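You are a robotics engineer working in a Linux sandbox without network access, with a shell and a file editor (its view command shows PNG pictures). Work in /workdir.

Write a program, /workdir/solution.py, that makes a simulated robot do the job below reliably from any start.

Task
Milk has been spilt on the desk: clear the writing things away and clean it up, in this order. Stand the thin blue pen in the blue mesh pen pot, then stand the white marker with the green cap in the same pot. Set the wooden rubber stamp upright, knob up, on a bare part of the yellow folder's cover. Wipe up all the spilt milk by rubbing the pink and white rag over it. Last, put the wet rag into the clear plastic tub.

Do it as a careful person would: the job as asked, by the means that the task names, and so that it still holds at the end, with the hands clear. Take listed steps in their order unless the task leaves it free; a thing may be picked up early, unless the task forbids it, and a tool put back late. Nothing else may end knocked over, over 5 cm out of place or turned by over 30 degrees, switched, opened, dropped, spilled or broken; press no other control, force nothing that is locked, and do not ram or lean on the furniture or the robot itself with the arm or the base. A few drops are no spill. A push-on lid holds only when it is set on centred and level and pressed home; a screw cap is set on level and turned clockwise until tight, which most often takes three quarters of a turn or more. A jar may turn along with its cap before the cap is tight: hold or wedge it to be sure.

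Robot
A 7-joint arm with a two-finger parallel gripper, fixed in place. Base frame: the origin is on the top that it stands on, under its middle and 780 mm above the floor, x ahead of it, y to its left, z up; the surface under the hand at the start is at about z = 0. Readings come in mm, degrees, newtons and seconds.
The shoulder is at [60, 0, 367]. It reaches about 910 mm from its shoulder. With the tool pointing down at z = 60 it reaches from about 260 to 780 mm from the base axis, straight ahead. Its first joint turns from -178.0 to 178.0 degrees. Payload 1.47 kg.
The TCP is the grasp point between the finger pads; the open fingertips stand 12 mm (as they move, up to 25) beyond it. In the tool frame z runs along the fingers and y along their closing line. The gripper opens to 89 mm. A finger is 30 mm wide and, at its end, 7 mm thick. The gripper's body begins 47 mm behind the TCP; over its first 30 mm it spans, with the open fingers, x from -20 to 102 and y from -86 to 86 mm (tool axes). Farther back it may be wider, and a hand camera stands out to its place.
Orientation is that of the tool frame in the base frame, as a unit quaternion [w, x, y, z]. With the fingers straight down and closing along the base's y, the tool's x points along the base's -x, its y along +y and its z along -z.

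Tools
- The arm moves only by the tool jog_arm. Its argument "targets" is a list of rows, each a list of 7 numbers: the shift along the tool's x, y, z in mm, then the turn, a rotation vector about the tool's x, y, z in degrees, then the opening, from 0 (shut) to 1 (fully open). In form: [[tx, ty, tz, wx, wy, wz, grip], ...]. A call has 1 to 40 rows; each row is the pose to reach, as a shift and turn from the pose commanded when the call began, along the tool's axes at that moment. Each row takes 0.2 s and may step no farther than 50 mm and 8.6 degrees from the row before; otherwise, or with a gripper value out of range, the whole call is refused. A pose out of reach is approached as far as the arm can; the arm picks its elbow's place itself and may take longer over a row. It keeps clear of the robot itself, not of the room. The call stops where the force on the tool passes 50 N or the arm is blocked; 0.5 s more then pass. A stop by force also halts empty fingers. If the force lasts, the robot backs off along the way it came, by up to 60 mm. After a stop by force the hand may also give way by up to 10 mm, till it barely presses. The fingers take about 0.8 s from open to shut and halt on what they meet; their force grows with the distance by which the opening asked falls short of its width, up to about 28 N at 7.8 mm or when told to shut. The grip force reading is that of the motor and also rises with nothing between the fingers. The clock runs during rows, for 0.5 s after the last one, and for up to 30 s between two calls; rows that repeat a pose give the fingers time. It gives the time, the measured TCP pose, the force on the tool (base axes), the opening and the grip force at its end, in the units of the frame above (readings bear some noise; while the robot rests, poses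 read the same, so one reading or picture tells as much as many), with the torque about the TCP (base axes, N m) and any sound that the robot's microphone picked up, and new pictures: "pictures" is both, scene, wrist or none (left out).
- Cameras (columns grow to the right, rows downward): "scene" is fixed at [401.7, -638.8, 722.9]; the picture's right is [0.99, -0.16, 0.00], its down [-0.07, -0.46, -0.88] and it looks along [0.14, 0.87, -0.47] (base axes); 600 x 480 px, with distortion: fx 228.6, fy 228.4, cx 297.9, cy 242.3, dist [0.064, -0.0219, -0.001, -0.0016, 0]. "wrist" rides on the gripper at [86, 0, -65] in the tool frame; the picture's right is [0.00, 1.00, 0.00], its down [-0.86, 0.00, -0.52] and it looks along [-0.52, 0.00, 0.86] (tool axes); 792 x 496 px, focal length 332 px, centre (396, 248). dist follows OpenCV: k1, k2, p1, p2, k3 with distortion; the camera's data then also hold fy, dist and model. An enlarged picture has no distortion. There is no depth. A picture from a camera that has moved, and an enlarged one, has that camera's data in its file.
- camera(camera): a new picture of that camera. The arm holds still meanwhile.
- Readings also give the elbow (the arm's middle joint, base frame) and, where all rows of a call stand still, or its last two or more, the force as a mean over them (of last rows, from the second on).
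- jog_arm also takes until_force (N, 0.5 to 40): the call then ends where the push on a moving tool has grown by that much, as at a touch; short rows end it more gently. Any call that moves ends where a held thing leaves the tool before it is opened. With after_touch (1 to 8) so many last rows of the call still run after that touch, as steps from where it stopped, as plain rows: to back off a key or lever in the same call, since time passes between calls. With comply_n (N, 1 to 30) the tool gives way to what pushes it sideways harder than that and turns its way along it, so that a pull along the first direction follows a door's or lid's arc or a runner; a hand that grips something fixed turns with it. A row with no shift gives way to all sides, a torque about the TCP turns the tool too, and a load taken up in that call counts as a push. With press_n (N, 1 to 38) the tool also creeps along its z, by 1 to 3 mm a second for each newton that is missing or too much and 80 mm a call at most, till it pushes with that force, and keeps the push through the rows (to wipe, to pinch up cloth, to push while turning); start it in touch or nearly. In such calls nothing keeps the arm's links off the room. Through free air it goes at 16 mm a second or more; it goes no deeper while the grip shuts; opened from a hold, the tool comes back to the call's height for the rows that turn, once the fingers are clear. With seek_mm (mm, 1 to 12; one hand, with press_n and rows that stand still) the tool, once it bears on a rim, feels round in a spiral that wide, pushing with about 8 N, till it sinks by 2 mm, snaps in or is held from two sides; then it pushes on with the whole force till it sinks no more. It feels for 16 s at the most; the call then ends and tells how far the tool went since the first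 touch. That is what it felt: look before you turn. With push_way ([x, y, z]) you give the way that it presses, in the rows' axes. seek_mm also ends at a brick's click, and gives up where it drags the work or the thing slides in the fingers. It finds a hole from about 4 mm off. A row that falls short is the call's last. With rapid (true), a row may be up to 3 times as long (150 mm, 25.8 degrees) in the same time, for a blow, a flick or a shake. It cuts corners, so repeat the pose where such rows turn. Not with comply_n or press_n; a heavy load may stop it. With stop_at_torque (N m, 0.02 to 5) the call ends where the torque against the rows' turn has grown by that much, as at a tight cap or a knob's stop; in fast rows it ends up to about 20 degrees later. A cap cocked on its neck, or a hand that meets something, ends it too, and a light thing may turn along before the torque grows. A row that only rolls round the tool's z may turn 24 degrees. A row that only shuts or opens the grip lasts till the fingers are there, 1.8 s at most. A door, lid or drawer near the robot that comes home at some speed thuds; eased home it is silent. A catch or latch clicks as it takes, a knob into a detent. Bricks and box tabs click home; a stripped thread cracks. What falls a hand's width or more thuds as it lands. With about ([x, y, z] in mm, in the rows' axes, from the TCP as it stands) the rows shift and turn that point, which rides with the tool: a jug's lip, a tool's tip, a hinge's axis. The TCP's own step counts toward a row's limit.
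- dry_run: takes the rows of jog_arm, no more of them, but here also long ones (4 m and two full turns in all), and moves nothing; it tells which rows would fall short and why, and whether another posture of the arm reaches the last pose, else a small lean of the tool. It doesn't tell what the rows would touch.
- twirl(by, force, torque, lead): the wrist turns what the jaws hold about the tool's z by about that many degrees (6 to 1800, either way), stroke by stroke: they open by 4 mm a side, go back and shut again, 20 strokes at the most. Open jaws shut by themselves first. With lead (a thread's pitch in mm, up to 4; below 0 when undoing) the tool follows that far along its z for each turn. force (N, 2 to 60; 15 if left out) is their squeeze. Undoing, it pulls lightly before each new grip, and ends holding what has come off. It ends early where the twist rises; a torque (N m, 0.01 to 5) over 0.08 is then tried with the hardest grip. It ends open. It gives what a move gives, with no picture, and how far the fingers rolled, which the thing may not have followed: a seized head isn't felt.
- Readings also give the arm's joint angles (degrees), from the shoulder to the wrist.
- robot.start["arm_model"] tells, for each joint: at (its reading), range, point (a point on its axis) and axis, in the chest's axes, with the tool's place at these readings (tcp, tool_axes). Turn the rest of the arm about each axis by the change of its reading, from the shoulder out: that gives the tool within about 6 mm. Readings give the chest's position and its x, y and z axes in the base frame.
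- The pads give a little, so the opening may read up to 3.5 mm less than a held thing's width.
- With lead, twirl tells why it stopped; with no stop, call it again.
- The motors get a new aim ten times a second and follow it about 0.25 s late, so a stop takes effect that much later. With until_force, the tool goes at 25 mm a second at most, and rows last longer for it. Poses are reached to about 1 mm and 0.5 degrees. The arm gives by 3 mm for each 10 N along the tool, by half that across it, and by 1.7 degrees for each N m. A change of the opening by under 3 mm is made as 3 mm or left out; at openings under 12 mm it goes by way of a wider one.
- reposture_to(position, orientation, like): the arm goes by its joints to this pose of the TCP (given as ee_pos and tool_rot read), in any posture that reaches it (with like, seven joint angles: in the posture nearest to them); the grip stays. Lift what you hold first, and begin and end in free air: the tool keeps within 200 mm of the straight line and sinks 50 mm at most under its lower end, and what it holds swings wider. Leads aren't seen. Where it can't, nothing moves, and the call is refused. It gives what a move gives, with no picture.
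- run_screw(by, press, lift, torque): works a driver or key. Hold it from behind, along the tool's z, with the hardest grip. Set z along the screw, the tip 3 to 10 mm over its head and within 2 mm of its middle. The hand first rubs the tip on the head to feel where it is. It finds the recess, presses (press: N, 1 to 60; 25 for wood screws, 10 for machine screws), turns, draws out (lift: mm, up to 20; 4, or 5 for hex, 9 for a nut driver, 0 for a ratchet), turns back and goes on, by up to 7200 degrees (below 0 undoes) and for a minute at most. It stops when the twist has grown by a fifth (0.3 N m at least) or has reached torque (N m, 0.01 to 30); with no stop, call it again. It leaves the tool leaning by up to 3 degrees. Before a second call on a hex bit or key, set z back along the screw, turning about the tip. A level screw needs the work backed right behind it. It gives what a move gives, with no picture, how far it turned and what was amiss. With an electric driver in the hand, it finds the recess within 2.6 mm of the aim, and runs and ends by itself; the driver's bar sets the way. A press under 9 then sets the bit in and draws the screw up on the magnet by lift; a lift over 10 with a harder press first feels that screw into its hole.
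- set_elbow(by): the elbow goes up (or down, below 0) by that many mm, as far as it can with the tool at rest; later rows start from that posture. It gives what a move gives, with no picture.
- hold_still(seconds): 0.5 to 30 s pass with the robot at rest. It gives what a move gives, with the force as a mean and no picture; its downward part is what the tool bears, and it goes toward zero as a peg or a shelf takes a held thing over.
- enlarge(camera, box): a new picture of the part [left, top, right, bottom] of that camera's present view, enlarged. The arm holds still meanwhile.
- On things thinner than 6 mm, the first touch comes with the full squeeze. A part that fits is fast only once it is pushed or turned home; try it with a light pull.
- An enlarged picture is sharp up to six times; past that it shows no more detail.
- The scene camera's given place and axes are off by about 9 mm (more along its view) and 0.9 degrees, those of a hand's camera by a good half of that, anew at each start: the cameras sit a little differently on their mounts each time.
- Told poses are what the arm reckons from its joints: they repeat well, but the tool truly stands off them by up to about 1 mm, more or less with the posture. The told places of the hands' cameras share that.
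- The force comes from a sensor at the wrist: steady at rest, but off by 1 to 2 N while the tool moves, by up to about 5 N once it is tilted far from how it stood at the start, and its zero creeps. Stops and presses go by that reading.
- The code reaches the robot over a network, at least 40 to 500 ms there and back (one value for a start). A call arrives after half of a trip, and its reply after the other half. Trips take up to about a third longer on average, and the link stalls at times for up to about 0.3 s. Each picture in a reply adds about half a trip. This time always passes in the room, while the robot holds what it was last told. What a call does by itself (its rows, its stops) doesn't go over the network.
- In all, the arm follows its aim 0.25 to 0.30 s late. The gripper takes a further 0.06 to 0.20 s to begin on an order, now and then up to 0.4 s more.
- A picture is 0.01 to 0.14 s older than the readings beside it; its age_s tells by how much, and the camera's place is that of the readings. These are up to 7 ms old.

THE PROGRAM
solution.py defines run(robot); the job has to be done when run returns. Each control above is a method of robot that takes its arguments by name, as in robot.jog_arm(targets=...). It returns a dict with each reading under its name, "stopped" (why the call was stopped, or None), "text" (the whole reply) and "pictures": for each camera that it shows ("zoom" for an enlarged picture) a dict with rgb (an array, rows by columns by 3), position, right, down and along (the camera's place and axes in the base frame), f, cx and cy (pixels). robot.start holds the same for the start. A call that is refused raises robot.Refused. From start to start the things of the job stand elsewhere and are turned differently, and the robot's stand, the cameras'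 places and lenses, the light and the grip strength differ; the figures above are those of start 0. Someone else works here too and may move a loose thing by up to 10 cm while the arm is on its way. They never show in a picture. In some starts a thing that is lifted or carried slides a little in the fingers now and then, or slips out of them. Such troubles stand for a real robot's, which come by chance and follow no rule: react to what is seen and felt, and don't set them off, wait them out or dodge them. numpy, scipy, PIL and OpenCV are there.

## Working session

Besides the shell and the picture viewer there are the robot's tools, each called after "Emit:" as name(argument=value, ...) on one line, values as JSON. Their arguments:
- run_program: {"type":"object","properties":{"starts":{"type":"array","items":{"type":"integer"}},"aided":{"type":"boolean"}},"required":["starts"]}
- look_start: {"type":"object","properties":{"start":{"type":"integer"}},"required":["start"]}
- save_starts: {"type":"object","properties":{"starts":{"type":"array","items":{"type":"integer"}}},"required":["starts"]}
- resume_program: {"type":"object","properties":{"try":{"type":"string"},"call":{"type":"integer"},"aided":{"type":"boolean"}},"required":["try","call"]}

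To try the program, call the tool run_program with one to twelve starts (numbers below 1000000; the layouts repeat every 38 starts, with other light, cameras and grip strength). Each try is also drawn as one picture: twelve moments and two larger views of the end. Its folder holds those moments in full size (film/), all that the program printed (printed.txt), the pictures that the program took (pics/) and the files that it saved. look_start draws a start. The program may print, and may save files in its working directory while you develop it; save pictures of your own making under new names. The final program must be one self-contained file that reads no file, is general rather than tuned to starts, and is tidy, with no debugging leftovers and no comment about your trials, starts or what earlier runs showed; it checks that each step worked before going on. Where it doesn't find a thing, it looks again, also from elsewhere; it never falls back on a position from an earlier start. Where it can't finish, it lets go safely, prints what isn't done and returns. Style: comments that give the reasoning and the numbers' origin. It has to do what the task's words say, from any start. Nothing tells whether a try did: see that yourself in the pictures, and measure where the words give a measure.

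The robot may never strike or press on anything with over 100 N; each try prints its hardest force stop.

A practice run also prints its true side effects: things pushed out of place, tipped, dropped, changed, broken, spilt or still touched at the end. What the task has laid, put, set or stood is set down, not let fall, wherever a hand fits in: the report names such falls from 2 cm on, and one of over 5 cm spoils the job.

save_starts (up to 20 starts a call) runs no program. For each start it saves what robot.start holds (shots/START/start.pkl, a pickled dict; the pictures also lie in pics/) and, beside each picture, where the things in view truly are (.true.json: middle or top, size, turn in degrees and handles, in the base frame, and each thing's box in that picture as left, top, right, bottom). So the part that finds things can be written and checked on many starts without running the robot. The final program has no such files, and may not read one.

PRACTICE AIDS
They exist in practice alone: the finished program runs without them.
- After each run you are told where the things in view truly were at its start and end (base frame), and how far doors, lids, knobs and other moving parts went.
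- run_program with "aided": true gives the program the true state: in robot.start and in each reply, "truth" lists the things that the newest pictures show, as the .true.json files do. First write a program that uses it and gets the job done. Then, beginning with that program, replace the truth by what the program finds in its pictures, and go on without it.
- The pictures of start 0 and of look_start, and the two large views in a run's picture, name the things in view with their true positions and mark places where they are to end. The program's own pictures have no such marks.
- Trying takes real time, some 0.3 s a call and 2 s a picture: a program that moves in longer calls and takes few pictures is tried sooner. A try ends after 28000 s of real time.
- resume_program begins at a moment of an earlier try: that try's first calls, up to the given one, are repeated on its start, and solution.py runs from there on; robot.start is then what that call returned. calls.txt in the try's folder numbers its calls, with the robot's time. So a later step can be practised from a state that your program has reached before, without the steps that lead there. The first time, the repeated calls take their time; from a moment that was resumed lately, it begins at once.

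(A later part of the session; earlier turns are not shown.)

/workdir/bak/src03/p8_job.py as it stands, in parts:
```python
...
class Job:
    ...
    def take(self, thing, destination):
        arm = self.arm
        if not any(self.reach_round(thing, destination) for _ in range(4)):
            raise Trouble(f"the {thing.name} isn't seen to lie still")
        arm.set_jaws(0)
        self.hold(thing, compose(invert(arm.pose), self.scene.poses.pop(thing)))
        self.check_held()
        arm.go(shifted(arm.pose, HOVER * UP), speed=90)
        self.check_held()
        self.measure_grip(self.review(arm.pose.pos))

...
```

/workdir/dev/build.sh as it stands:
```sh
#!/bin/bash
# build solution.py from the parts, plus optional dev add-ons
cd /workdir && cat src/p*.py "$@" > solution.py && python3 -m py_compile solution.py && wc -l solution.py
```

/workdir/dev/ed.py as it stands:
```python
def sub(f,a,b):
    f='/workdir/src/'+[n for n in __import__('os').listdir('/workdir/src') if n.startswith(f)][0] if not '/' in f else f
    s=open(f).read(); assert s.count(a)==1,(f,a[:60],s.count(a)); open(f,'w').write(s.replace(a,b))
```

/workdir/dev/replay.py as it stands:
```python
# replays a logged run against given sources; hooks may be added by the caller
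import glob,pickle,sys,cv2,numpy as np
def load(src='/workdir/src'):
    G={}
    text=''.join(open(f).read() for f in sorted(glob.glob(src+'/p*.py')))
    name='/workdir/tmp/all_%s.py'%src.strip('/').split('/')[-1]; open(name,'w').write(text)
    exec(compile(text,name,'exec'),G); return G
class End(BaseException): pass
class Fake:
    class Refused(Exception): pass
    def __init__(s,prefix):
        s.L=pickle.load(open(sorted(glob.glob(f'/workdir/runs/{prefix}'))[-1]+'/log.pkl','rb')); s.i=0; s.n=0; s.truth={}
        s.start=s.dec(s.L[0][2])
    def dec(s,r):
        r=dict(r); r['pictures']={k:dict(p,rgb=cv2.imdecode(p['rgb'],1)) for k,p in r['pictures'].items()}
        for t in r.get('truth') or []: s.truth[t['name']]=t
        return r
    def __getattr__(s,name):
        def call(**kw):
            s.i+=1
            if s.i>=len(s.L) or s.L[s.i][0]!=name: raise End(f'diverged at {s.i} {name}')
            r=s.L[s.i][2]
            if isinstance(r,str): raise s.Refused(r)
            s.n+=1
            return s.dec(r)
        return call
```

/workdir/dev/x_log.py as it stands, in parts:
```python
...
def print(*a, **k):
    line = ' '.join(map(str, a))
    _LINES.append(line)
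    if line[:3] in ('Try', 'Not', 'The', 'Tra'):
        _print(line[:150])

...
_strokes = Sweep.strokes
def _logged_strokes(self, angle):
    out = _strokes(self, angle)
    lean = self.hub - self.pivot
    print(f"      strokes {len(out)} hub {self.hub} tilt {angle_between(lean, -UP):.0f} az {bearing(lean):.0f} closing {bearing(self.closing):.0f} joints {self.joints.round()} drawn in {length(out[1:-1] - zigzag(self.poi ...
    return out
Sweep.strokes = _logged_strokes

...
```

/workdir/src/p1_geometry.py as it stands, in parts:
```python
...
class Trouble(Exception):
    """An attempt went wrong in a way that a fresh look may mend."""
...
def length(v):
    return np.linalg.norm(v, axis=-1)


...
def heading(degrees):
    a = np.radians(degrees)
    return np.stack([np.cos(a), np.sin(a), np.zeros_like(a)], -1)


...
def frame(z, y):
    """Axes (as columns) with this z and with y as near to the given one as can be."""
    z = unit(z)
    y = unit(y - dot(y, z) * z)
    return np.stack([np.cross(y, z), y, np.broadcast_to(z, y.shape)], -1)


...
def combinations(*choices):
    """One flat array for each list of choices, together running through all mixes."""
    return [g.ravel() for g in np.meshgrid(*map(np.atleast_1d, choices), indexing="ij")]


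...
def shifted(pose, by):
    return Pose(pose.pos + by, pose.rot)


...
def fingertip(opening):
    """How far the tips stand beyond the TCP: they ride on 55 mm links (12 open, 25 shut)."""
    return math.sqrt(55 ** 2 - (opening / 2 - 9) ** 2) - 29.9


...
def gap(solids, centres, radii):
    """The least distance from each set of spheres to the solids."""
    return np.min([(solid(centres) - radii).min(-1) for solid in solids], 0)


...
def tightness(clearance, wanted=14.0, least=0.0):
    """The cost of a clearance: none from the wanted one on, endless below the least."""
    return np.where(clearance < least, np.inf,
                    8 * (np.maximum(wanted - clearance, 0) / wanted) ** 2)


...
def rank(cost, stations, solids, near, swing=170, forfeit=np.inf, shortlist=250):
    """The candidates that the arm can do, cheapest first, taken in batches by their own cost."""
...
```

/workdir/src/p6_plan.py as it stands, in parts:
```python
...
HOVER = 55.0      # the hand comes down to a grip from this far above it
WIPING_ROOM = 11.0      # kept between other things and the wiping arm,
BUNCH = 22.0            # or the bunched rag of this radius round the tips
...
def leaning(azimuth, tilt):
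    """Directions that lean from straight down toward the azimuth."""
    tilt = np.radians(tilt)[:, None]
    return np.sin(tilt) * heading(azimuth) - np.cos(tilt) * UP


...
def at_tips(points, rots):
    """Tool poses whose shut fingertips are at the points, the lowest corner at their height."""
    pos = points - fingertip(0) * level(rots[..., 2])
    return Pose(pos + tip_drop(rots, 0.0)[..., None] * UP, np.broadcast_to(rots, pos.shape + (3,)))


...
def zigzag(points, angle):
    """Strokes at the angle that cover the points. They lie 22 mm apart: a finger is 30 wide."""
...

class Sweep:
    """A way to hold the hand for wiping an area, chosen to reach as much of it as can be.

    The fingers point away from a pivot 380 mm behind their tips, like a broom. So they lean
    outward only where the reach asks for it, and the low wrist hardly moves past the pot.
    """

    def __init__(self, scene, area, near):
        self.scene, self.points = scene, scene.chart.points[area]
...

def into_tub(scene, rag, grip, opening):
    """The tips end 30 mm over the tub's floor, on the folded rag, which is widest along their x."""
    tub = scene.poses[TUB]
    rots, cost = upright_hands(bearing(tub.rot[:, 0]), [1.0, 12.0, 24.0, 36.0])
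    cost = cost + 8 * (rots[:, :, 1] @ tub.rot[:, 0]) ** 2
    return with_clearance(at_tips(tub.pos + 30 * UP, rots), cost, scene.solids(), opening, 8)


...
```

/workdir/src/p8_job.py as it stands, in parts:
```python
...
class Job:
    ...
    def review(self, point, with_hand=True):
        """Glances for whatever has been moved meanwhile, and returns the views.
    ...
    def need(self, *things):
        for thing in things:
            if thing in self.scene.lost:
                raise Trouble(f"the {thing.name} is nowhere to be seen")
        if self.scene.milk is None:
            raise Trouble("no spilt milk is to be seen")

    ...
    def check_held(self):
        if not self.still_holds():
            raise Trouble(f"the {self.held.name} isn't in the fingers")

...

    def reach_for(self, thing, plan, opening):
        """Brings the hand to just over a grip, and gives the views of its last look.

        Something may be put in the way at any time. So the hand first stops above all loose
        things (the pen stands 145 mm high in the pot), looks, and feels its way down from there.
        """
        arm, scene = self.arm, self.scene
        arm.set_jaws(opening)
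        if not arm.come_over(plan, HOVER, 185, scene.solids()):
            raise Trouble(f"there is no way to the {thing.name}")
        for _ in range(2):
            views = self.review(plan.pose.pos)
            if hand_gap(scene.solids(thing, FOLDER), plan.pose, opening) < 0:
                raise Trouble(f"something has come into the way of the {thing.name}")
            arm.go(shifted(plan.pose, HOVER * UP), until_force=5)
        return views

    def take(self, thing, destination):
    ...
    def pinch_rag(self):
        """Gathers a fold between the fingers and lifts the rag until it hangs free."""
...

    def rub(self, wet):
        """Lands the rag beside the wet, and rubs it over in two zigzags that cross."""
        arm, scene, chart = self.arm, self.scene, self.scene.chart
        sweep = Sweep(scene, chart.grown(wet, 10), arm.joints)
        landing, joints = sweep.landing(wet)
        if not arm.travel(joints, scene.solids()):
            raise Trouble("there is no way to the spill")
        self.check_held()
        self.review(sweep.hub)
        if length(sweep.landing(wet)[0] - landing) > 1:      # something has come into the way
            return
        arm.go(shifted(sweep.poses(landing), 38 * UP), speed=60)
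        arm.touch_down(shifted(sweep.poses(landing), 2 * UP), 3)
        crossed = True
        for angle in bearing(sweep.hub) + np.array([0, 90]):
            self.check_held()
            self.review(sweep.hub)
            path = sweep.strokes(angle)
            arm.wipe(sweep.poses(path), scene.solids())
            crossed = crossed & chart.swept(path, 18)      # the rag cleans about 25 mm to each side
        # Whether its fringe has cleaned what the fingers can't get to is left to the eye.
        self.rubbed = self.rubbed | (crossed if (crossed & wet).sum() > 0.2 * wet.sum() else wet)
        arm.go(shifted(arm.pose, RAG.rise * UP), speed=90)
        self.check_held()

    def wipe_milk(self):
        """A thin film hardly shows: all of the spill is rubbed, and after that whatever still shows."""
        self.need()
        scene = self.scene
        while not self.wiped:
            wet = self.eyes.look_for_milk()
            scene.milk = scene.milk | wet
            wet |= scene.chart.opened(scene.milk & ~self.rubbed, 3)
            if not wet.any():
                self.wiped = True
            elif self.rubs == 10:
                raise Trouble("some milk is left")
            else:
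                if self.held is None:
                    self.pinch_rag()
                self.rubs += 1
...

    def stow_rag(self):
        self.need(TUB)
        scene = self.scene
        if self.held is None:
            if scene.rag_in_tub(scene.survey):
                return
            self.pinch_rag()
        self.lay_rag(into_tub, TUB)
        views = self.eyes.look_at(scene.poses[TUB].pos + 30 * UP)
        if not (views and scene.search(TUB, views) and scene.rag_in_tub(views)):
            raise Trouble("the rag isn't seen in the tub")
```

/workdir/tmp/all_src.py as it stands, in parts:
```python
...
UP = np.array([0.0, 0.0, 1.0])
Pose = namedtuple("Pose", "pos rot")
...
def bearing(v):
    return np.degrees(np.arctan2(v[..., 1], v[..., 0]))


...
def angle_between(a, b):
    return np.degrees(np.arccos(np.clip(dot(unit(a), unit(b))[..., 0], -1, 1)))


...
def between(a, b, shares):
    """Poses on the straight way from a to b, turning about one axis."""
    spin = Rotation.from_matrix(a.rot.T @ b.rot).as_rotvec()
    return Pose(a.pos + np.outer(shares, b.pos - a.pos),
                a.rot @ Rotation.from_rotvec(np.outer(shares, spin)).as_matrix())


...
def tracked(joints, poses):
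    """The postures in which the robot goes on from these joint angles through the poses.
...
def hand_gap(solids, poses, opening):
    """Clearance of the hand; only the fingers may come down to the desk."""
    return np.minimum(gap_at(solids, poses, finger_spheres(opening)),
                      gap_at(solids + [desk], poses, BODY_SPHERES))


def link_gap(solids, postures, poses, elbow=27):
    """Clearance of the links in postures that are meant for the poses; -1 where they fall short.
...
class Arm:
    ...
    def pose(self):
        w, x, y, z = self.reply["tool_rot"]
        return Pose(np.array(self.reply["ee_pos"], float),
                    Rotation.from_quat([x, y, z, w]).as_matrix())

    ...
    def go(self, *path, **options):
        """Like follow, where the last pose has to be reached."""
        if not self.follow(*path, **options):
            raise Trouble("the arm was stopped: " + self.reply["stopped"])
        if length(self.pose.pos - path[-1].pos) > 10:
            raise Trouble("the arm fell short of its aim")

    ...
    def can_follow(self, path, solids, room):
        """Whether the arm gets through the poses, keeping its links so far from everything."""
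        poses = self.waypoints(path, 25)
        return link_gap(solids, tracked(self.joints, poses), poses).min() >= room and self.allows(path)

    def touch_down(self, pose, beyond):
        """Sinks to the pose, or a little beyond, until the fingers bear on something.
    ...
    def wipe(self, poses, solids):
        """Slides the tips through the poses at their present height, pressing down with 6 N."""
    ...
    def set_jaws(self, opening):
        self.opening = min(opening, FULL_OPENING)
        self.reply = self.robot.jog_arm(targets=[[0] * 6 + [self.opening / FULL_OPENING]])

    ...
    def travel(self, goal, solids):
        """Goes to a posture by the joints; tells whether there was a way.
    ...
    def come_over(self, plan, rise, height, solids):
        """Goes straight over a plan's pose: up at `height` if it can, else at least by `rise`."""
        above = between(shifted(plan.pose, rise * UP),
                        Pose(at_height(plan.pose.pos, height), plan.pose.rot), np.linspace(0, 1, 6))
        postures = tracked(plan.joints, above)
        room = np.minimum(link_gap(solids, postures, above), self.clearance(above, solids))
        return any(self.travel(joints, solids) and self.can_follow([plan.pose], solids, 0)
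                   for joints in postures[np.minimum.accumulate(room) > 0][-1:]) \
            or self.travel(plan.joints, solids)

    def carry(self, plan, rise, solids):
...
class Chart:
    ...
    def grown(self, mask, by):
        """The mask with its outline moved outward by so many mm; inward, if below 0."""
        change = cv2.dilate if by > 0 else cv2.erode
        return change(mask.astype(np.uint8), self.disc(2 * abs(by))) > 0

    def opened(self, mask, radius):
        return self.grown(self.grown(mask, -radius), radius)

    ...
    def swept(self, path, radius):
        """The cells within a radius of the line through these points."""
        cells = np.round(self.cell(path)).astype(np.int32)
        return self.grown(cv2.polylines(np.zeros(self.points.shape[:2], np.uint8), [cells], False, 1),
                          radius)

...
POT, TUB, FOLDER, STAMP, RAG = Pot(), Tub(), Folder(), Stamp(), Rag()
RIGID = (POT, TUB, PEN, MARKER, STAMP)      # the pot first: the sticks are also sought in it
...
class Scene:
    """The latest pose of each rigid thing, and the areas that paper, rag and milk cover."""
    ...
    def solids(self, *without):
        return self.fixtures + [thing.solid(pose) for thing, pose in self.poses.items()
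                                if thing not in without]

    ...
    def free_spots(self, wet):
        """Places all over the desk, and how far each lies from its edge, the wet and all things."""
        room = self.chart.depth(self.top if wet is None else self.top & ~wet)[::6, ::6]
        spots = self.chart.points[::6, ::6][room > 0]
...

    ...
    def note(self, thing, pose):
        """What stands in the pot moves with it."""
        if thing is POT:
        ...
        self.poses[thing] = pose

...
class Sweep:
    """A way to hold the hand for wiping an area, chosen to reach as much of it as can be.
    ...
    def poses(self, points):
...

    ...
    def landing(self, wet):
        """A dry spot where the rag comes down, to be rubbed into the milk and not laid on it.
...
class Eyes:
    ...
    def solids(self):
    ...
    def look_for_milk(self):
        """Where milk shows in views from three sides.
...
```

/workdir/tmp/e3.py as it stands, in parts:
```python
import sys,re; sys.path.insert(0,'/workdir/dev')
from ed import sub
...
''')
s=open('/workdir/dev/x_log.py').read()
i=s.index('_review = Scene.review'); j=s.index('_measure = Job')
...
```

```bash
cd /workdir; sed -n 165,403p src/p1_geometry.py
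```

```text
    wrist = elbow + fore @ FOREARM
    tool = Pose(wrist + hand @ np.array([WRIST_ASIDE, 0, -WRIST_BACK]),
                hand @ turn(-UP, q[6]) * [1, -1, -1])
    # The wrist's motor stands out along the sixth axis; both sides are kept clear.
    motor, back = 55 * hand[..., 1], fore[..., 2]
    links = [wrist + motor, wrist - motor, wrist + 80 * back + motor, wrist + 80 * back - motor,
             wrist + 170 * back, wrist + 260 * back, elbow]
    return tool, np.stack(links, -2)


LINK_RADII = np.array([48, 48, 48, 48, 55, 65, 90.0])


def inverse(poses, side, swivel):
    """Joint angles for tool poses, with a flag for those that are truly reached.

    side is the sign of the sixth joint; swivel swings the elbow away from straight up.
    The wrist's place and the forearm's direction depend on each other, so both are iterated.
    """
    upper, fore = length(UPPER_ARM), length(FOREARM)
    upper_bend = math.atan2(UPPER_ARM[0], UPPER_ARM[2])
    fore_bend = math.atan2(FOREARM[0], -FOREARM[2])
    fingers = poses.rot[..., 2]
    behind = poses.pos - WRIST_BACK * fingers - SHOULDER
    swivel, side = np.radians(swivel)[..., None], np.asarray(side)[..., None]
    aside = side * unit(behind - dot(behind, fingers) * fingers)
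    for _ in range(16):
        span = behind - WRIST_ASIDE * aside
        reach = length(span)[..., None]
        out = span / reach
        up = unit(UP - out[..., 2:] * out)
        up = up * np.cos(swivel) + np.cross(out, up) * np.sin(swivel)
        at_wrist = fore_bend + np.arccos(np.clip(
            (fore ** 2 + reach ** 2 - upper ** 2) / (2 * fore * reach), -1, 1))
        fifth = np.cos(at_wrist) * out - np.sin(at_wrist) * up
        change = side * unit(fifth - dot(fifth, fingers) * fingers) - aside
        aside = unit(aside + 0.7 * change)
    at_shoulder = upper_bend + np.arccos(np.clip(
        (upper ** 2 + reach ** 2 - fore ** 2) / (2 * upper * reach), -1, 1))
    third = np.cos(at_shoulder) * out + np.sin(at_shoulder) * up
    fourth, sixth = np.cross(up, out), np.cross(aside, fingers)
    second = unit(np.cross(UP, third))
    second = second * np.sign(dot(second, fourth))
    joints = np.stack([bearing(second) - 90, angle_about(UP, third, second),
                       angle_about(second, fourth, third),
                       np.degrees(at_shoulder + at_wrist)[..., 0],
                       angle_about(fourth, sixth, fifth), angle_about(fifth, fingers, sixth),
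                       angle_about(aside, poses.rot[..., 0], fingers)], -1)
    joints[..., 0] = (joints[..., 0] + 180) % 360 - 180
    # The stretched arm spans 649 mm; 3 mm are kept so that the elbow never locks.
    reached = (length(change) < 0.02) & (reach[..., 0] < upper + fore - 3)
    reached &= ((joints > JOINT_LOW + 4) & (joints < JOINT_HIGH - 4)).all(-1)
    return joints, reached


def tracked(joints, poses):
    """The postures in which the robot goes on from these joint angles through the poses.

    It makes each step by turning its joints as little as it can. The poses' first axis
    counts the steps; along a second one lie several ways that are followed side by side.
    """
    nudges, postures = np.vstack([np.zeros(7), 0.01 * np.eye(7)]), []
    for pos, rot in zip(*poses):
        for _ in range(2):
            tools = forward(joints[..., None, :] + nudges)[0]
            turning = np.degrees(np.cross(tools.rot, rot[..., None, :, :], axis=-2).sum(-1) / 2)
            miss = np.concatenate([pos[..., None, :] - tools.pos, 5 * turning], -1)    # 5 mm a degree
            slopes = (miss[..., :1, :] - miss[..., 1:, :]) / 0.01
            step = slopes @ np.linalg.solve(slopes.mT @ slopes + 0.05 * np.eye(6), miss[..., 0, :, None])
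            joints = joints + np.clip(step[..., 0], -15, 15)
        postures.append(joints)
    return np.array(postures)


def strain(joints):
    """How awkward a posture is: a joint near its end, a straight wrist or elbow, leaning back."""
    room = np.minimum(joints - JOINT_LOW, JOINT_HIGH - joints)
    return ((np.maximum(25 - room, 0) / 15) ** 2).sum(-1) \
        + (np.maximum(25 - np.abs(joints[..., 5]), 0) / 12) ** 2 \
        + (np.maximum(50 - joints[..., 3], 0) / 12) ** 2 \
        + (np.maximum(-40 - joints[..., 1], 0) / 10) ** 2 \
        + (joints[..., 4] / 130) ** 4 + (joints[..., 0] / 110) ** 4


# ----------------------------------------------------------------------------------
# The hand, in tool axes. The stated sizes are filled out from pictures of it.
# ----------------------------------------------------------------------------------

FINGER_WIDTH, FINGER_THICKNESS = 30.0, 7.0
CAMERA_PLACE = np.array([86.0, 0.0, -65.0])
CAMERA_AXES = frame([-0.517, 0.0, 0.856], np.array([-0.856, 0.0, -0.517]))
# Things are looked at 8 degrees above the picture's middle, where no finger hides them.
CAMERA_AIM = unit([-math.sin(math.radians(23)), 0.0, math.cos(math.radians(23))])


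def fingertip(opening):
    """How far the tips stand beyond the TCP: they ride on 55 mm links (12 open, 25 shut)."""
    return math.sqrt(55 ** 2 - (opening / 2 - 9) ** 2) - 29.9


def tip_corners(opening):
    x, y = FINGER_WIDTH / 2, opening / 2 + FINGER_THICKNESS
    return np.stack(combinations([-x, x], [-y, y], fingertip(opening)), -1)


def tip_drop(rot, opening):
    """How far the lowest corner of a fingertip lies below the TCP."""
    return -(rot[..., 2, :] @ tip_corners(opening).T).min(-1)


def finger_spheres(opening):
    """Rows of x, y, z and radius that cover both fingers and their links."""
    y, z = opening / 2, fingertip(opening)
    link = math.asin((y - 9) / 55) + math.radians(21)
    one = [(x, y + 3.5, z - back, 4) for x in (-11, 0, 11) for back in (4, 13)]
    one += [(x, y + 8, z - back, 8) for x in (-8, 8) for back in (27, 37, 47)]
    one += [(0, y + 18, z - 50, 9), (0, y + 26, z - 61, 10),
            (0, 35 + 48 * math.sin(link), -91 + 48 * math.cos(link), 10)]
    one = np.array(one, float)
    return np.vstack([one, one * [1, -1, 1, 1]])


BODY_SPHERES = np.array(
    [(x, y, -56, 9) for x in (-11, 11) for y in (-40, -14, 14, 40)]
    + [(0, y, -80, 25) for y in (-26, 0, 26)] + [(0, y, -113, 37) for y in (-15, 15)]
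    + [(-39, y, z, 14) for y in (-7, 7) for z in (-80, -102)]    # box on the back
    + [(0, -45, -140, 11)]                                   # cable socket
    + [(0, 0, z, 46) for z in (-155, -195, -235, -265)]      # flange and last link
    + [(94, 0, -78, 23), (65, 0, -100, 10)], float)          # camera and its stalk


def finger_outlines(tool, opening):
    """For each finger, the corners of a hull round it, in the base frame."""
    y, z = opening / 2, fingertip(opening)
    corners = np.array([(x, y + out, z - back) for x in (-16.5, 16.5) for out, back in
                        ((-1.5, -1.5), (9, -1.5), (-1.5, 60), (19, 40))]
                       + [(0, y + 36, z - 60), (0, y - 5, z - 75)])
    return [tool.pos + corners * [1, side, 1] @ tool.rot.T for side in (1, -1)]


def carried(pose, spheres):
    """Spheres that are given in the axes of a pose, in the base frame."""
    return np.column_stack([pose.pos + spheres[:, :3] @ pose.rot.T, spheres[:, 3]])


def outline_round(spheres):
    """The corners of a hull round the spheres."""
    spheres, ways = np.array(spheres)[:, None], unit(np.stack(combinations(*[[-1, 0, 1]] * 3), -1))
    return (spheres[..., :3] + spheres[..., 3:] * ways).reshape(-1, 3)


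def arm_outlines(tool, joints):
    """Hulls round the hand's body, its camera, and each link down to the stand."""
    body, links = carried(tool, BODY_SPHERES), np.column_stack([forward([joints])[1][0], LINK_RADII])
    shoulder, foot = [*SHOULDER, 85], [*at_height(SHOULDER, 100), 64]
    return [outline_round(part) for part in (body[:-2], body[-2:], [body[-3], *links[:2]], links,
                                             [links[-1], shoulder], [shoulder, foot])]


def gap(solids, centres, radii):
    """The least distance from each set of spheres to the solids."""
    return np.min([(solid(centres) - radii).min(-1) for solid in solids], 0)


def gap_at(solids, poses, spheres):
    """The same for spheres that ride with each of the poses."""
    centres = poses.pos[..., None, :] + spheres[:, :3] @ np.swapaxes(poses.rot, -1, -2)
    return gap(solids, centres, spheres[:, 3])


def desk(p):
    return p[..., 2]


def hand_gap(solids, poses, opening):
    """Clearance of the hand; only the fingers may come down to the desk."""
    return np.minimum(gap_at(solids, poses, finger_spheres(opening)),
                      gap_at(solids + [desk], poses, BODY_SPHERES))


def link_gap(solids, postures, poses, elbow=27):
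    """Clearance of the links in postures that are meant for the poses; -1 where they fall short.

    The fourth joint has to read more than `elbow`; at 23 degrees the arm is fully stretched.
    """
    tools, links = forward(postures)
    reached = (length(tools.pos - poses.pos) < 2) & (postures[..., 3] > elbow) \
        & ((postures > JOINT_LOW) & (postures < JOINT_HIGH)).all(-1)
    return np.where(reached, gap(solids + [desk], links, LINK_RADII), -1)


def tightness(clearance, wanted=14.0, least=0.0):
    """The cost of a clearance: none from the wanted one on, endless below the least."""
    return np.where(clearance < least, np.inf,
                    8 * (np.maximum(wanted - clearance, 0) / wanted) ** 2)


def best_postures(stations, solids, near, swing, forfeit):
    """For each candidate, the easiest posture that passes through all its stations.

    stations is a list of pose arrays of one length. Returns the cost and the joint angles
    at the first station; a joint that must turn by `swing` from the angles `near` costs 1.
    A later station may be left out at the cost `forfeit`.
    """
    side, swivel = (c[:, None] for c in combinations([1, -1], [0.0, -25, 25, -50, 50]))
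    cost, first = (swivel / 40) ** 2, None
    for poses in stations:
        joints, reached = inverse(poses, side, swivel)
        links = forward(joints[reached])[1] if reached.any() else np.zeros((0, 7, 3))
        extra = np.full(reached.shape, np.inf)
        extra[reached] = strain(joints[reached]) \
            + tightness(gap(solids + [desk], links, LINK_RADII), 30)
        if first is None:
            first = joints
        else:      # the wrist must not have to pass a joint's end between two stations
            extra[np.abs(joints - first)[..., 4:].max(-1) > 110] = np.inf
            extra = np.minimum(extra, forfeit)
        cost = cost + extra / len(stations)
    cost = cost + (np.abs(first - near).max(-1) / swing) ** 2
    best, each = cost.argmin(0), np.arange(cost.shape[1])
    return cost[best, each], first[best, each]


Option = namedtuple("Option", "cost index joints")


def rank(cost, stations, solids, near, swing=170, forfeit=np.inf, shortlist=250):
    """The candidates that the arm can do, cheapest first, taken in batches by their own cost."""
    order = np.argsort(cost, kind="stable")
    order = order[np.isfinite(cost[order])]
    options = []
    for begin in range(0, len(order), shortlist):
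        batch = order[begin:begin + shortlist]
        if options and cost[batch[0]] > options[0].cost - 0.5:
            break
        extra, joints = best_postures([pick(s, batch) for s in stations], solids, near, swing, forfeit)
        options += [Option(cost[i] + e, i, q) for i, e, q in zip(batch, extra, joints) if e < np.inf]
        options.sort(key=lambda option: option.cost)
    return options
```

```bash
cd /workdir; cat > dev/t_rub.py <<'E'
import sys; sys.path.insert(0,'dev')
import replay, numpy as np, pickle, time
np.set_printoptions(precision=1,suppress=True,linewidth=200)
G=replay.load(); globals().update(G)
st=pickle.load(open('tmp/rubstates.pkl','rb'))
def scene_of(s):
    T={t.name:t for t in (*RIGID,FOLDER)}
    S=Scene(Pose(*s['poses'][FOLDER.name])); S.room=Pose(*s['room'])
    S.poses={T[n]:Pose(*p) for n,p in s['poses'].items()}; S.top=s['top']; S.milk=s['milk']
    return S
if __name__=='__main__':
  for s in st:
    S=scene_of(s); t0=time.time()
    W=Sweep(S,S.chart.grown(s['wet'],10),s['joints'])
    lean=W.hub-W.pivot
    P=W.poses(W.hub[None]); q=tracked(W.joints,P)
    print(W.hub,angle_between(lean,-UP),bearing(lean),W.joints,'hand',hand_gap(S.solids(),P,0.),'link',link_gap(S.solids(),q,P,35),time.time()-t0)
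    try: print(W.landing(s['wet']))
    except Trouble as e: print(e)
E
python dev/t_rub.py; grep -n -B25 -A6 "touch down where" runs/021_start228/log.txt | cut -c1-200
```

```text
[795.8  40.1   0. ] 13.999999999999973 -19.999999999999986 [ 4.4 69.9 -0.  60.9 -9.6 36.8 41.2] hand [14.9] link [69.5] 3.312837600708008
(array([825.8, -79.9,   0. ]), array([  6.1,  56.6, -11.8,  57.7, -15.4,  50.4,  41.5]))
[780.8  40.1   0. ] 38.00000000000001 -60.00000000000001 [ 12.7  70.7   0.   61.6 -52.   48.3 133.3] hand [14.6] link [111.] 3.2168803215026855
(array([825.8,  85.1,   0. ]), array([ 11. ,  54.8,   6.1,  62.1, -47.7,  51.9, 123.9]))
[765.8  55.1   0. ] 13.999999999999973 -80.00000000000001 [  8.9  76.6   0.   45.1 -16.4  59.1  17.7] hand [18.1] link [108.2] 2.58469557762146
(array([780.8,  85.1,   0. ]), array([  8.9,  61.9,   3.3,  41.8, -13.4,  73.7,  14.2]))
149-  110 t166 jog_arm 3 {'until_force': 5} [647.6  51.6  84.2] F[ 0.2 -0.5  0.9] w40.0  
150-  111 camera 
151-  112 enlarge 
152-  113 t167 jog_arm 1 {'until_force': 5} [647.3  51.6  84.1] F[ 0.5 -0.6  1.1] w40.0  
153-  114 t168 hold_st  {'seconds': 0.5} [647.3  51.6  84.1] F[ 0.4 -0.6  1. ] w40.0  
154-  115 t171 jog_arm 11 {'until_force': 5} [647.2  51.8  33.5] F[ 0.2 -0.6  1.1] w40.0  
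155-  116 t174 jog_arm 8 {'until_force': 3.5} [648.4  51.8  28.3] F[ 0.1 -0.6  1.4] w39.6 stopped in row 8: the force on the tool changed by as much as was asked; the commanded pos 
156-  117 t175 hold_st  {'seconds': 0.5} [648.5  51.8  28.3] F[ 0.1 -0.4  1.1] w39.6  
157-  118 t176 jog_arm 1  [648.8  52.2  29. ] F[1.8 0.  2.8] w19.6  
158-  119 dry_run 
159-      TRUTH marker pen [681.0, 9.0, 9.0] -> [680.0, 9.0, 63.0]
160-  120 t177 jog_arm 4  [648.   51.7  82.9] F[ 0.4 -0.7  0.4] w19.6  
161-  121 camera 
162-  122 enlarge 
163-      grip marker [36.2  0.  43.8] z[0.87, 0.0, 0.5] [(0.5, 0.78), (0.43, 0.78)] truth [36.4 -0.3 43.8]
164-== put  pot
165-  123 dry_run 
166-      TRUTH marker pen [680.0, 9.0, 63.0] -> [562.0, -88.0, 188.0]
167-  124 t185 jog_arm 26  [545.2 -94.  241.8] F[ 0.1 -1.1  0.2] w19.1  
168-  125 camera 
169-  126 enlarge 
170-      grip marker [36.2  0.  43.8] z[0.87, 0.0, 0.5] [(0.49, 0.72), (0.45, 0.59)] truth [35.9 -0.8 43.9]
171-  127 t188 jog_arm 1  [545.9 -93.2 241.8] F[ 0.  -1.1  0.4] w19.1  
172-      TRUTH marker pen [563.0, -87.0, 188.0] -> [562.0, -88.0, 85.0]
173-  128 t193 jog_arm 22 {'until_force': 5} [545.2 -94.3 139.1] F[ 0.3 -1.1  0.3] w19.1 stopped in row 22: the force on the tool changed by as much as was asked; the commanded po 
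174:Trying again: the marker doesn't touch down where it should
175-== recover 
176-  129 dry_run 
177-      TRUTH marker pen [562.0, -88.0, 85.0] -> [561.0, -87.0, 237.0]
178-  130 t195 jog_arm 9  [544.4 -93.  291.4] F[ 0.  -0.9  0.3] w19.1  
179-== survey marker
180-      TRUTH marker pen [561.0, -87.0, 237.0] -> [550.0, 190.0, 441.0]
```

```bash
cd /workdir; grep -n -B22 -A4 "no way to carry" runs/021_start241/log.txt | cut -c1-200; grep -n -B14 -A5 "isn't in the fingers" runs/021_start263/log.txt | cut -c1-200
```

```text
277-  220 t399 jog_arm 13 {'press_n': np.float64(6.4), 'push_way': [-0.36774660879761645, -0.18334003669842264, 0.9116736601774094]} [797.2  48.8  29.3] F[-3.7  1.6  7. ] w2.8  
278-  221 camera 
279-  222 enlarge 
280-      strokes 62 hub [805.5  43.    0. ] tilt 22 az -20 closing -60 joints [  5.  68.   0.  68. -21.  26.  -6.] drawn in 6
281-  223 dry_run 
282-  224 t406 jog_arm 21 {'press_n': np.float64(6.4), 'push_way': [-0.24913070811682247, -0.27471722402293997, 0.9286895805910286]} [830.9  80.4  29.6] F[ 0.5 -3.5  5.6] w2.8  
283-  225 dry_run 
284-  226 t411 jog_arm 18 {'press_n': np.float64(6.4), 'push_way': [-0.37419174275704553, -0.22566332318794946, 0.8994757385389648]} [773.4  99.5  29.3] F[0.8 2.6 5.1] w2.8  
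285-  227 dry_run 
286-  228 t416 jog_arm 18 {'press_n': np.float64(6.4), 'push_way': [-0.2722097698793711, -0.1314860765922392, 0.9532120712856085]} [742.7  26.3  27.2] F[-0.7  1.2  5.3] w3.2  
287-  229 dry_run 
288-  230 t420 jog_arm 12 {'press_n': np.float64(6.4), 'push_way': [-0.08551275724942672, -0.26176308380018, 0.9613363908159416]} [796.   42.9  28.8] F[-2.5  1.1  3.8] w2.8  
289-  231 t423 jog_arm 11  [795.3  44.2 213. ] F[-0.2 -0.3 -0.2] w2.8  
290-  232 t426 repostu   [ 781.4 -193.3  234.4] F[-0.2 -0.1  0. ] w2.8  
291-  233 camera 
292-  234 t429 repostu   [ 642.6 -135.7  234.3] F[-0.3 -0.3 -0.2] w2.8  
293-  235 camera 
294-  236 enlarge 
295-      milk seen 3 views []
296-== stow_rag 
297-  237 t434 repostu   [557.5 -48.3 391. ] F[ 0.   0.1 -0.3] w2.8  
298-  238 t436 repostu   [399.4  71.1 239.2] F[ 0.2  0.1 -0.1] w2.8  
299:Trying again: there is no way to carry the rag
300-== recover 
301-  239 dry_run 
302-  240 t438 jog_arm 4  [400.5  70.9 290.4] F[-0.3  0.3 -0.2] w2.8  
303-== survey rag
103-   77 t141 repostu   [614.7  59.8 184.4] F[-0.3 -0.3 -0.5] w40.0  
104-   78 dry_run 
105-   79 camera 
106-   80 enlarge 
107-   81 t147 jog_arm 3 {'until_force': 5} [615.6  59.7  88. ] F[-0.4 -0.2 -0.8] w40.0  
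108-   82 camera 
109-   83 enlarge 
110-   84 t150 jog_arm 1 {'until_force': 5} [613.9  60.2  86.7] F[-0.7 -0.2 -0.8] w40.0  
111-   85 t151 hold_st  {'seconds': 0.5} [614.8  59.8  87.7] F[-0.3 -0.2 -0.6] w40.0  
112-      TRUTH marker pen [574.0, 94.0, 9.0] -> [573.0, -1.0, 10.0]
113-   86 t154 jog_arm 11 {'until_force': 5} [615.3  60.3  36.5] F[ 0.1  0.2 -0.4] w40.0  
114-   87 t156 jog_arm 7 {'until_force': 3.5} [615.2  60.   32.2] F[-0.5 -0.5  0.1] w40.0 stopped in row 7: the force on the tool changed by as much as was asked; the commanded pos 
115-   88 t158 hold_st  {'seconds': 0.5} [615.2  60.1  32.2] F[-0.4 -0.5  0. ] w40.0  
116-   89 t159 jog_arm 1  [615.2  60.1  32.2] F[-0.3 -0.1 -0.5] w0.0  
117:Trying again: the marker isn't in the fingers
118-== recover 
119-   90 t161 jog_arm 1  [615.2  60.1  32.2] F[-0.1 -0.2 -0.8] w24.8  
120-   91 dry_run 
121-   92 t164 jog_arm 11  [614.4  60.6 220. ] F[-0.4 -0.2 -0.7] w24.8  
122-   93 t166 jog_arm 1  [614.4  60.5 219.9] F[-0.3 -0.2 -0.8] w88.8  
```

```bash
cd /workdir; sed -i "s/S=Scene(Pose(\*s\['poses'\]\[FOLDER.name\])); S.room=Pose(\*s\['room'\])/S=Scene(Pose(*s['room']))/" dev/t_rub.py; python dev/t_rub.py; cat dev/t_plan.py | head -60
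```

```text
[796.3  50.4   0. ] 29.999999999999993 -40.00000000000002 [  8.2  67.2  -0.   68.5 -45.4  31.5  76.3] hand [12.6] link [96.4] 3.62835431098938
(array([871.3, -54.6,   0. ]), array([  5.4,  59.9,  -4.3,  56.9, -45.5,  41.9,  67.5]))
[766.3  65.4   0. ] 21.999999999999996 -80.00000000000001 [ 21.7  81.3 -24.9  40.9   3.2  61.6 -46.7] hand [29.6] link [136.1] 2.788961172103882
(array([766.3, 140.4,   0. ]), array([ 22.2,  64.9, -20.4,  38.2,   7.5,  77.1, -48.7]))
[751.3  80.4   0. ] 38.00000000000001 -80.00000000000001 [ 19.1  84.4   0.   34.5 -39.5  72.8  99.2] hand [42.2] link [-1.] 2.483419895172119
there is no place to bring the rag down
# plan grips and put-downs on all 38 layouts from the truth
import sys; sys.path.insert(0,'dev')
from lib import *
import json
def layout(i):
    T={}
    for f in glob.glob(f'shots/{i}/**/*.true.json',recursive=True):
        d=json.load(open(f))
        for t in (d if isinstance(d,list) else d.get('things',d)): T[t['name']]=t
    return T
def scene_of(T):
    f=T['yellow folder']; F=Pose(np.array(f['centre'])+[1,3,2.],turn(UP,f['yaw'])@turn([1,0,0],6.)); S=Scene(F)
    lie=lambda t,o:Pose(np.array(t['centre'],float),turn(UP,t['yaw']+o)@turn([0,1,0],90.))
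    up=lambda t,o:Pose(level(t['centre']),turn(UP,t['yaw']+o))
    S.poses.update({PEN:lie(T['pen'],0),MARKER:lie(T['marker pen'],180),POT:up(T['pen pot'],0),TUB:up(T['clear tub'],90),STAMP:up(T['rubber stamp'],0)})
    loc=(S.chart.points-S.room.pos)@S.room.rot
    S.bare=S.chart.depth((np.abs(loc[...,:2]-[103,0])<[72,122]).all(-1)).astype(np.float32)
    D=turn(UP,f['yaw']-6); S.milk=length(S.chart.points-level(f['centre'])-D@[217,-325,0])<62
    S.rag=(np.abs((S.chart.points-level(f['centre'])-D@[264,-151,0])@D)[...,:2]<72).all(-1)
    S.top=S.in_range&(((S.chart.points-level(f['centre']))@D)[...,1]>-483)&(((S.chart.points-level(f['centre']))@D)[...,0]<345)
    return S
class FakeRobot:
    camera=lambda camera:{'pictures':{'scene':None}}
    start={'joint angles':[0,-10,0,90,0,60,0],'gripper_width':88.8}
if __name__=='__main__':
  for i in map(int,sys.argv[1:]) if len(sys.argv)>1 else range(38):
    T=layout(i)
    try: S=scene_of(T)
    except KeyError as e: print(i,'missing',e); continue
    J=Job(FakeRobot); J.eyes.scene=S; J.eyes.fixed=pickle.load(open(f'shots/{i}/start.pkl','rb'))['pictures']['scene']; line=f'{i:2d} '; t0=time.time()
    for th,dest in ((PEN,into_pot),(MARKER,into_pot),(STAMP,onto_cover)):
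        try: p,o=J.choose_grip(th,dest)
        except Trouble as e: line+=f'{th.name} FAIL | '; continue
        grip=compose(invert(p.pose),S.poses.pop(th)); O=plans(dest(S,th,grip,2*th.radius+20),th.rise,S.solids(),p.joints,90); e=J.eyes.in_plain_view(O,th.rise); blk=f'b{J.eyes.blocking(O[0],th.rise):.1f}>{J.eyes.blocking(e,th.rise):.1f}'
        S.poses[th]=compose(e.pose,grip); R=p.pose.rot
        line+=f"{th.name[:3]} c{p.cost:.1f}+{e.cost:.1f}{'U' if R[2,0]>0 else 'D'} dq{np.abs(e.joints-p.joints).max():.0f} {blk}| "
    if os.environ.get('SHORT'): print(line,flush=True); pickle.dump({t.name:p for t,p in S.poses.items()},open(f'tmp/poses{i}.pkl','wb')); continue
    r=plans(pinches(S,70),HOVER,S.solids(),J.arm.joints); t=plans(into_tub(S,RAG,None,40),190,S.solids(),J.arm.joints)
    line+=f"rag c{r[0].cost:.1f} t{angle_between(r[0].pose.rot[:,2],-UP):.0f} " if r else 'rag FAIL '
    line+=f"tub c{t[0].cost:.1f} " if t else 'tub FAIL '
    print(line,f'{time.time()-t0:.0f}s',flush=True)
```

```bash
cd /workdir; mkdir -p bak/src06; cp src/*.py bak/src06/; python - <<'E'
import sys; sys.path.insert(0,'/workdir/dev')
from ed import sub
src=open('src/p6_plan.py').read()
a=src.index('class Sweep:'); b=src.index('def into_tub')
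new='''def broom(points, pivot, closing):
    """Tool poses with the shut tips just over the points, and the fingers pointing from a pivot."""
    return at_tips(points + 2 * UP, frame(points - pivot, closing))


class Sweep:
    """A way to hold the hand for wiping, and the posture at the hub, from which all is checked."""

    def __init__(self, scene, hub, pivot, closing, joints):
        self.scene, self.hub, self.joints = scene, hub, joints
        self.poses = functools.partial(broom, pivot=pivot, closing=closing)

    def safe(self, ways):
        """For ways out from the hub: whether hand and arm get to each step, and their postures."""
        solids, postures = self.scene.solids(), tracked(self.joints, ways)
        tips = ways.pos + fingertip(0) * ways.rot[..., 2]
        clearance = np.min([hand_gap(solids, ways, 0.0), link_gap(solids, postures, ways, 35),
                            gap(solids, tips[..., None, :], BUNCH)], 0)
        return np.minimum.accumulate(clearance) >= WIPING_ROOM, postures

    def outward(self, points):
        return self.hub + (points - self.hub) * np.linspace(0, 1, 16)[:, None, None]

    def drawn_in(self, points):
        """The points, moved toward the hub as far as it takes to be safe."""
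        ways = self.outward(points)
        steps = np.maximum(self.safe(self.poses(ways))[0].sum(0) - 1, 0)
        return ways[steps, np.arange(len(steps))]

    def strokes(self, area, angle):
        """A zigzag over the area that begins and ends at the hub."""
        return np.vstack([self.hub, self.drawn_in(zigzag(area, angle)), self.hub])

    def landing(self, wet):
        """A dry spot where the rag comes down, to be rubbed into the milk and not laid on it.

        Gives that spot and the posture over it, or None.
        """
        spots, room = self.scene.free_spots(wet)
        cost = tightness(room, 75) + length(spots - self.hub) / 100
        spots = spots[np.argsort(cost)[:150]]
        glide = self.poses(self.outward(spots))
        lift = glide.pos[-1] + np.linspace(0, RAG.rise, 8)[:, None, None] * UP
        safe, postures = self.safe(Pose(np.vstack([glide.pos, lift]),
                                        np.vstack([glide.rot, glide.rot[[-1] * 8]])))
        first = safe[-1].argmax()
        return (spots[first], postures[-1, first]) if safe[-1, first] else None


def best_sweep(scene, area, wet, near):
    """The sweep that gets nearest to all points of the area and has a landing; or None.

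    The fingers point away from a pivot 380 mm behind their tips, like a broom. So they lean
    outward only where the reach asks for it, and the low wrist hardly moves past the pot.
    """
    spots, room = scene.free_spots(None)      # the hub is a roomy spot near the area's middle
    hub = spots[np.argmin(length(spots - area.mean(0)) + 4 * np.maximum(55 - room, 0))]
    azimuth, tilt, closing = combinations(np.arange(0.0, 360, 20), [6.0, 14.0, 22.0, 30.0, 38.0],
                                          np.arange(0.0, 360, 30))
    pivots, closings = hub - 380 * leaning(azimuth, tilt), heading(closing)
    samples = area[np.random.default_rng(0).permutation(len(area))[:24]]
    stations = broom(np.vstack([hub, samples])[:, None], pivots, closings)
    crowding = tightness(hand_gap(scene.solids(), stations, 0.0), 2 * WIPING_ROOM, WIPING_ROOM)
    cost = crowding[0] + np.minimum(crowding, 40).mean(0) + (tilt / 35) ** 2
    options = rank(cost, list(map(Pose, *stations)), scene.solids(), near, forfeit=40, shortlist=100)
    sweeps = [Sweep(scene, hub, pivots[index], closings[index], joints) for _, index, joints in options[:40]]
    # The ranking lets the elbow swing freely; followed out from the hub, the arm may fall short.
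    short = [option.cost + 0.5 * length(sweep.drawn_in(samples) - samples).mean()
             for option, sweep in zip(options, sweeps)]
    return next((sweeps[index] for index in np.argsort(short) if sweeps[index].landing(wet)), None)


'''
open('src/p6_plan.py','w').write(src[:a]+new+src[b:])

src=open('src/p8_job.py').read()
a=src.index('    def rub(self, wet):'); b=src.index('    def stow_rag')
new='''    def rub(self, wet):
        """Lands the rag beside the wet and rubs it in two zigzags that cross; tells if there is a way."""
        arm, scene, chart = self.arm, self.scene, self.scene.chart
        if self.held is None:
            self.pinch_rag()
        area = chart.points[chart.grown(wet, 10)]
        sweep = best_sweep(scene, area, wet, arm.joints)
        if sweep is None:
            return False
        landing, joints = sweep.landing(wet)
        if not arm.travel(joints, scene.solids()):
            raise Trouble("there is no way to the spill")
        self.check_held()
        self.review(sweep.hub)
        now = sweep.landing(wet)
        if now is None or length(now[0] - landing) > 1:
            raise Trouble("something has come into the way of the rag")
        arm.go(shifted(sweep.poses(landing), 38 * UP), speed=60)
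        arm.touch_down(shifted(sweep.poses(landing), 2 * UP), 3)
        crossed = True
        for angle in bearing(sweep.hub) + np.array([0, 90]):
            self.check_held()
            self.review(sweep.hub)
            path = sweep.strokes(area, angle)
            arm.wipe(sweep.poses(path), scene.solids())
            crossed = crossed & chart.swept(path, 18)      # the rag cleans about 25 mm to each side
        # Whether its fringe has cleaned what the fingers can't get to is left to the eye.
        self.rubbed = self.rubbed | (crossed if (crossed & wet).sum() > 0.2 * wet.sum() else wet)
        self.rubs += 1
        arm.go(shifted(arm.pose, RAG.rise * UP), speed=90)
        self.check_held()
        return True

    def wipe_milk(self):
        """A thin film hardly shows: all of the spill is rubbed, and after that whatever still shows."""
        self.need()
        scene = self.scene
        while not self.wiped:
            seen = self.eyes.look_for_milk()
            scene.milk = scene.milk | seen
            wet = seen | scene.chart.opened(scene.milk & ~self.rubbed, 3)
            if wet.any() and self.rubs < 10 and self.rub(wet):
                continue
            if seen.any() or not self.rubs:
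                raise Trouble("there is milk that the rag doesn't get to")
            self.wiped = True

'''
open('src/p8_job.py','w').write(src[:a]+new+src[b:])

sub('p8','''    def reach_for(self, thing, plan, opening):''','''    def check_way(self, thing, pose, opening):
        """Looks whether the hand still fits at a grip, and gives the views."""
        views = self.review(pose.pos)
        if hand_gap(self.scene.solids(thing, FOLDER), pose, opening) < 0:
            raise Trouble(f"something has come into the way of the {thing.name}")
        return views

    def reach_for(self, thing, plan, opening):''')
sub('p8','''        arm, scene = self.arm, self.scene
        arm.set_jaws(opening)
        if not arm.come_over(plan, HOVER, 185, scene.solids()):
            raise Trouble(f"there is no way to the {thing.name}")
        for _ in range(2):
            views = self.review(plan.pose.pos)
            if hand_gap(scene.solids(thing, FOLDER), plan.pose, opening) < 0:
                raise Trouble(f"something has come into the way of the {thing.name}")
            arm.go(shifted(plan.pose, HOVER * UP), until_force=5)
        return views
''','''        arm = self.arm
        arm.set_jaws(opening)
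        if not arm.come_over(plan, HOVER, 185, self.scene.solids()):
            raise Trouble(f"there is no way to the {thing.name}")
        self.check_way(thing, plan.pose, opening)
        arm.go(shifted(plan.pose, HOVER * UP), until_force=5)
        return self.check_way(thing, plan.pose, opening)
''')
sub('p2','''        return any(self.travel(joints, solids) and self.can_follow([plan.pose], solids, 0)
                   for joints in postures[np.minimum.accumulate(room) > 0][-1:]) \\
            or self.travel(plan.joints, solids)
''','''        free = postures[np.minimum.accumulate(room) > 0]
        if len(free) and self.travel(free[-1], solids) and self.can_follow([plan.pose], solids, 0):
            return True
        return self.travel(plan.joints, solids)
''')
E
sed -n 1,30p src/p1_geometry.py; grep -n "functools\|^import\|^from" src/*.py
```

```text
"""Clears the writing things off a desk, wipes up spilt milk and puts the rag away.

Everything is found with the wrist camera, which is first calibrated on the pattern
of the desk cloth. Each grip and each put-down is picked from many candidate poses by
reach and by clearance, and each step is checked by eye or by touch before the next.
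Units: mm, degrees and newtons, in the robot's base frame; the desk top is z = 0.
"""
import copy
import functools
import itertools
import math
from collections import namedtuple

import cv2
import numpy as np
from scipy import ndimage, optimize
from scipy.spatial.transform import Rotation


class Trouble(Exception):
    """An attempt went wrong in a way that a fresh look may mend."""


# ----------------------------------------------------------------------------------
# Vectors and solids. Functions take single values or arrays of them alike.
# ----------------------------------------------------------------------------------

UP = np.array([0.0, 0.0, 1.0])
Pose = namedtuple("Pose", "pos rot")

src/p1_geometry.py:8:import copy
src/p1_geometry.py:9:import functools
src/p1_geometry.py:10:import itertools
src/p1_geometry.py:11:import math
src/p1_geometry.py:12:from collections import namedtuple
src/p1_geometry.py:14:import cv2
src/p1_geometry.py:15:import numpy as np
src/p1_geometry.py:16:from scipy import ndimage, optimize
src/p1_geometry.py:17:from scipy.spatial.transform import Rotation
src/p3_view.py:142:    @functools.cached_property
src/p6_plan.py:172:        self.poses = functools.partial(broom, pivot=pivot, closing=closing)
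```

```bash
cd /workdir; python - <<'E'
import sys; sys.path.insert(0,'/workdir/dev')
from ed import sub
sub('p8','''        self.rubs += 1
        arm.go(shifted(arm.pose, RAG.rise * UP), speed=90)
        self.check_held()
        return True''','''        arm.go(shifted(arm.pose, RAG.rise * UP), speed=90)
        self.check_held()
        return True''')
sub('p8','''        crossed = True
        for angle''','''        self.rubs, crossed = self.rubs + 1, True
        for angle''')
s=open('dev/x_log.py').read()
a=s.index('def _logged_strokes'); b=s.index('Sweep.strokes = _logged')
s=s[:a]+'''def _logged_strokes(self, area, angle):
    out = _strokes(self, area, angle)
    lean = self.poses(self.hub).rot[:, 2]
    print(f"      strokes {len(out)} hub {self.hub} tilt {angle_between(lean, -UP):.0f} az {bearing(lean):.0f} joints {self.joints.round()} drawn in {length(out[1:-1] - zigzag(area, angle)).max():.0f}")
    return out
'''+s[b:]
open('dev/x_log.py','w').write(s)
s=open('dev/t_rub.py').read()
s=s[:s.index("if __name__")]+'''def trial(S,wet,near,line=''):
    C=S.chart; t0=time.time()
    for k in range(5):
        area=C.points[C.grown(wet,10)]
        W=best_sweep(S,area,wet,near)
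        if W is None: line+='| NONE '; break
        land,q=W.landing(wet); crossed=True; worst=99; line+='| '
        pose=W.poses(land); q=tracked(q,between(shifted(pose,185*UP),pose,np.linspace(0,1,9)))[-1]; last=land
        for ang in bearing(W.hub)+np.array([0,90]):
            path=W.strokes(area,ang); crossed=crossed&C.swept(path,18)
            fine=np.vstack([np.linspace(a,b,2+int(length(b-a)/20))[1:] for a,b in zip([last,*path],path)]); last=path[-1]
            Q=tracked(q,W.poses(fine)); q=Q[-1]; worst=min(worst,link_gap(S.solids(),Q,W.poses(fine)).min(),hand_gap(S.solids(),W.poses(fine),0.).min())
        lean=W.poses(W.hub).rot[:,2]; done=(crossed&wet).sum()>0.2*wet.sum(); wet=C.opened(wet&~crossed,3); near=q
        line+=f't{angle_between(lean,-UP):.0f} gap{worst:.0f} left{C.area(wet):.0f} '
        if not wet.any() or not done: break
    print(line,f'{time.time()-t0:.0f}s',flush=True)
if __name__=='__main__':
  for s in st: trial(scene_of(s),s['wet'],s['joints'])
  # the pot all round the spill, 20 mm from its edge
  for az in range(90,330,30):
    S=scene_of(st[0]); mid=S.chart.points[S.milk].mean(0); S.note(POT,Pose(mid+122*heading(az),np.eye(3)))
    trial(S,st[0]['wet'],st[0]['joints'],f'az{az} ')
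'''
open('dev/t_rub.py','w').write(s)
E
python dev/t_rub.py
```

```text
| t30 gap11 left2394 | t30 gap11 left762 | t22 gap11 left0  15s
| t22 gap11 left81 | t30 gap15 left62  7s
| t30 gap15 left62  3s
az90 | t22 gap11 left81 | t22 gap11 left81  8s
az120 | t22 gap11 left81 | NONE  9s
az150 | t22 gap11 left1694 | t38 gap15 left81 | t14 gap11 left0  20s
az180 | t30 gap11 left2769 | t38 gap11 left862 | t38 gap12 left62 | t6 gap11 left62  20s
az210 | t30 gap10 left988 | t38 gap11 left500 | t38 gap11 left81 | NONE  18s
az240 | t38 gap13 left0  6s
az270 | t30 gap12 left0  5s
az300 | t22 gap15 left0  6s
```

```bash
cd /workdir; dev/build.sh dev/x_log.py; python -c "import ast;ast.parse(open('solution.py').read())"
```

```text
2447 solution.py
```

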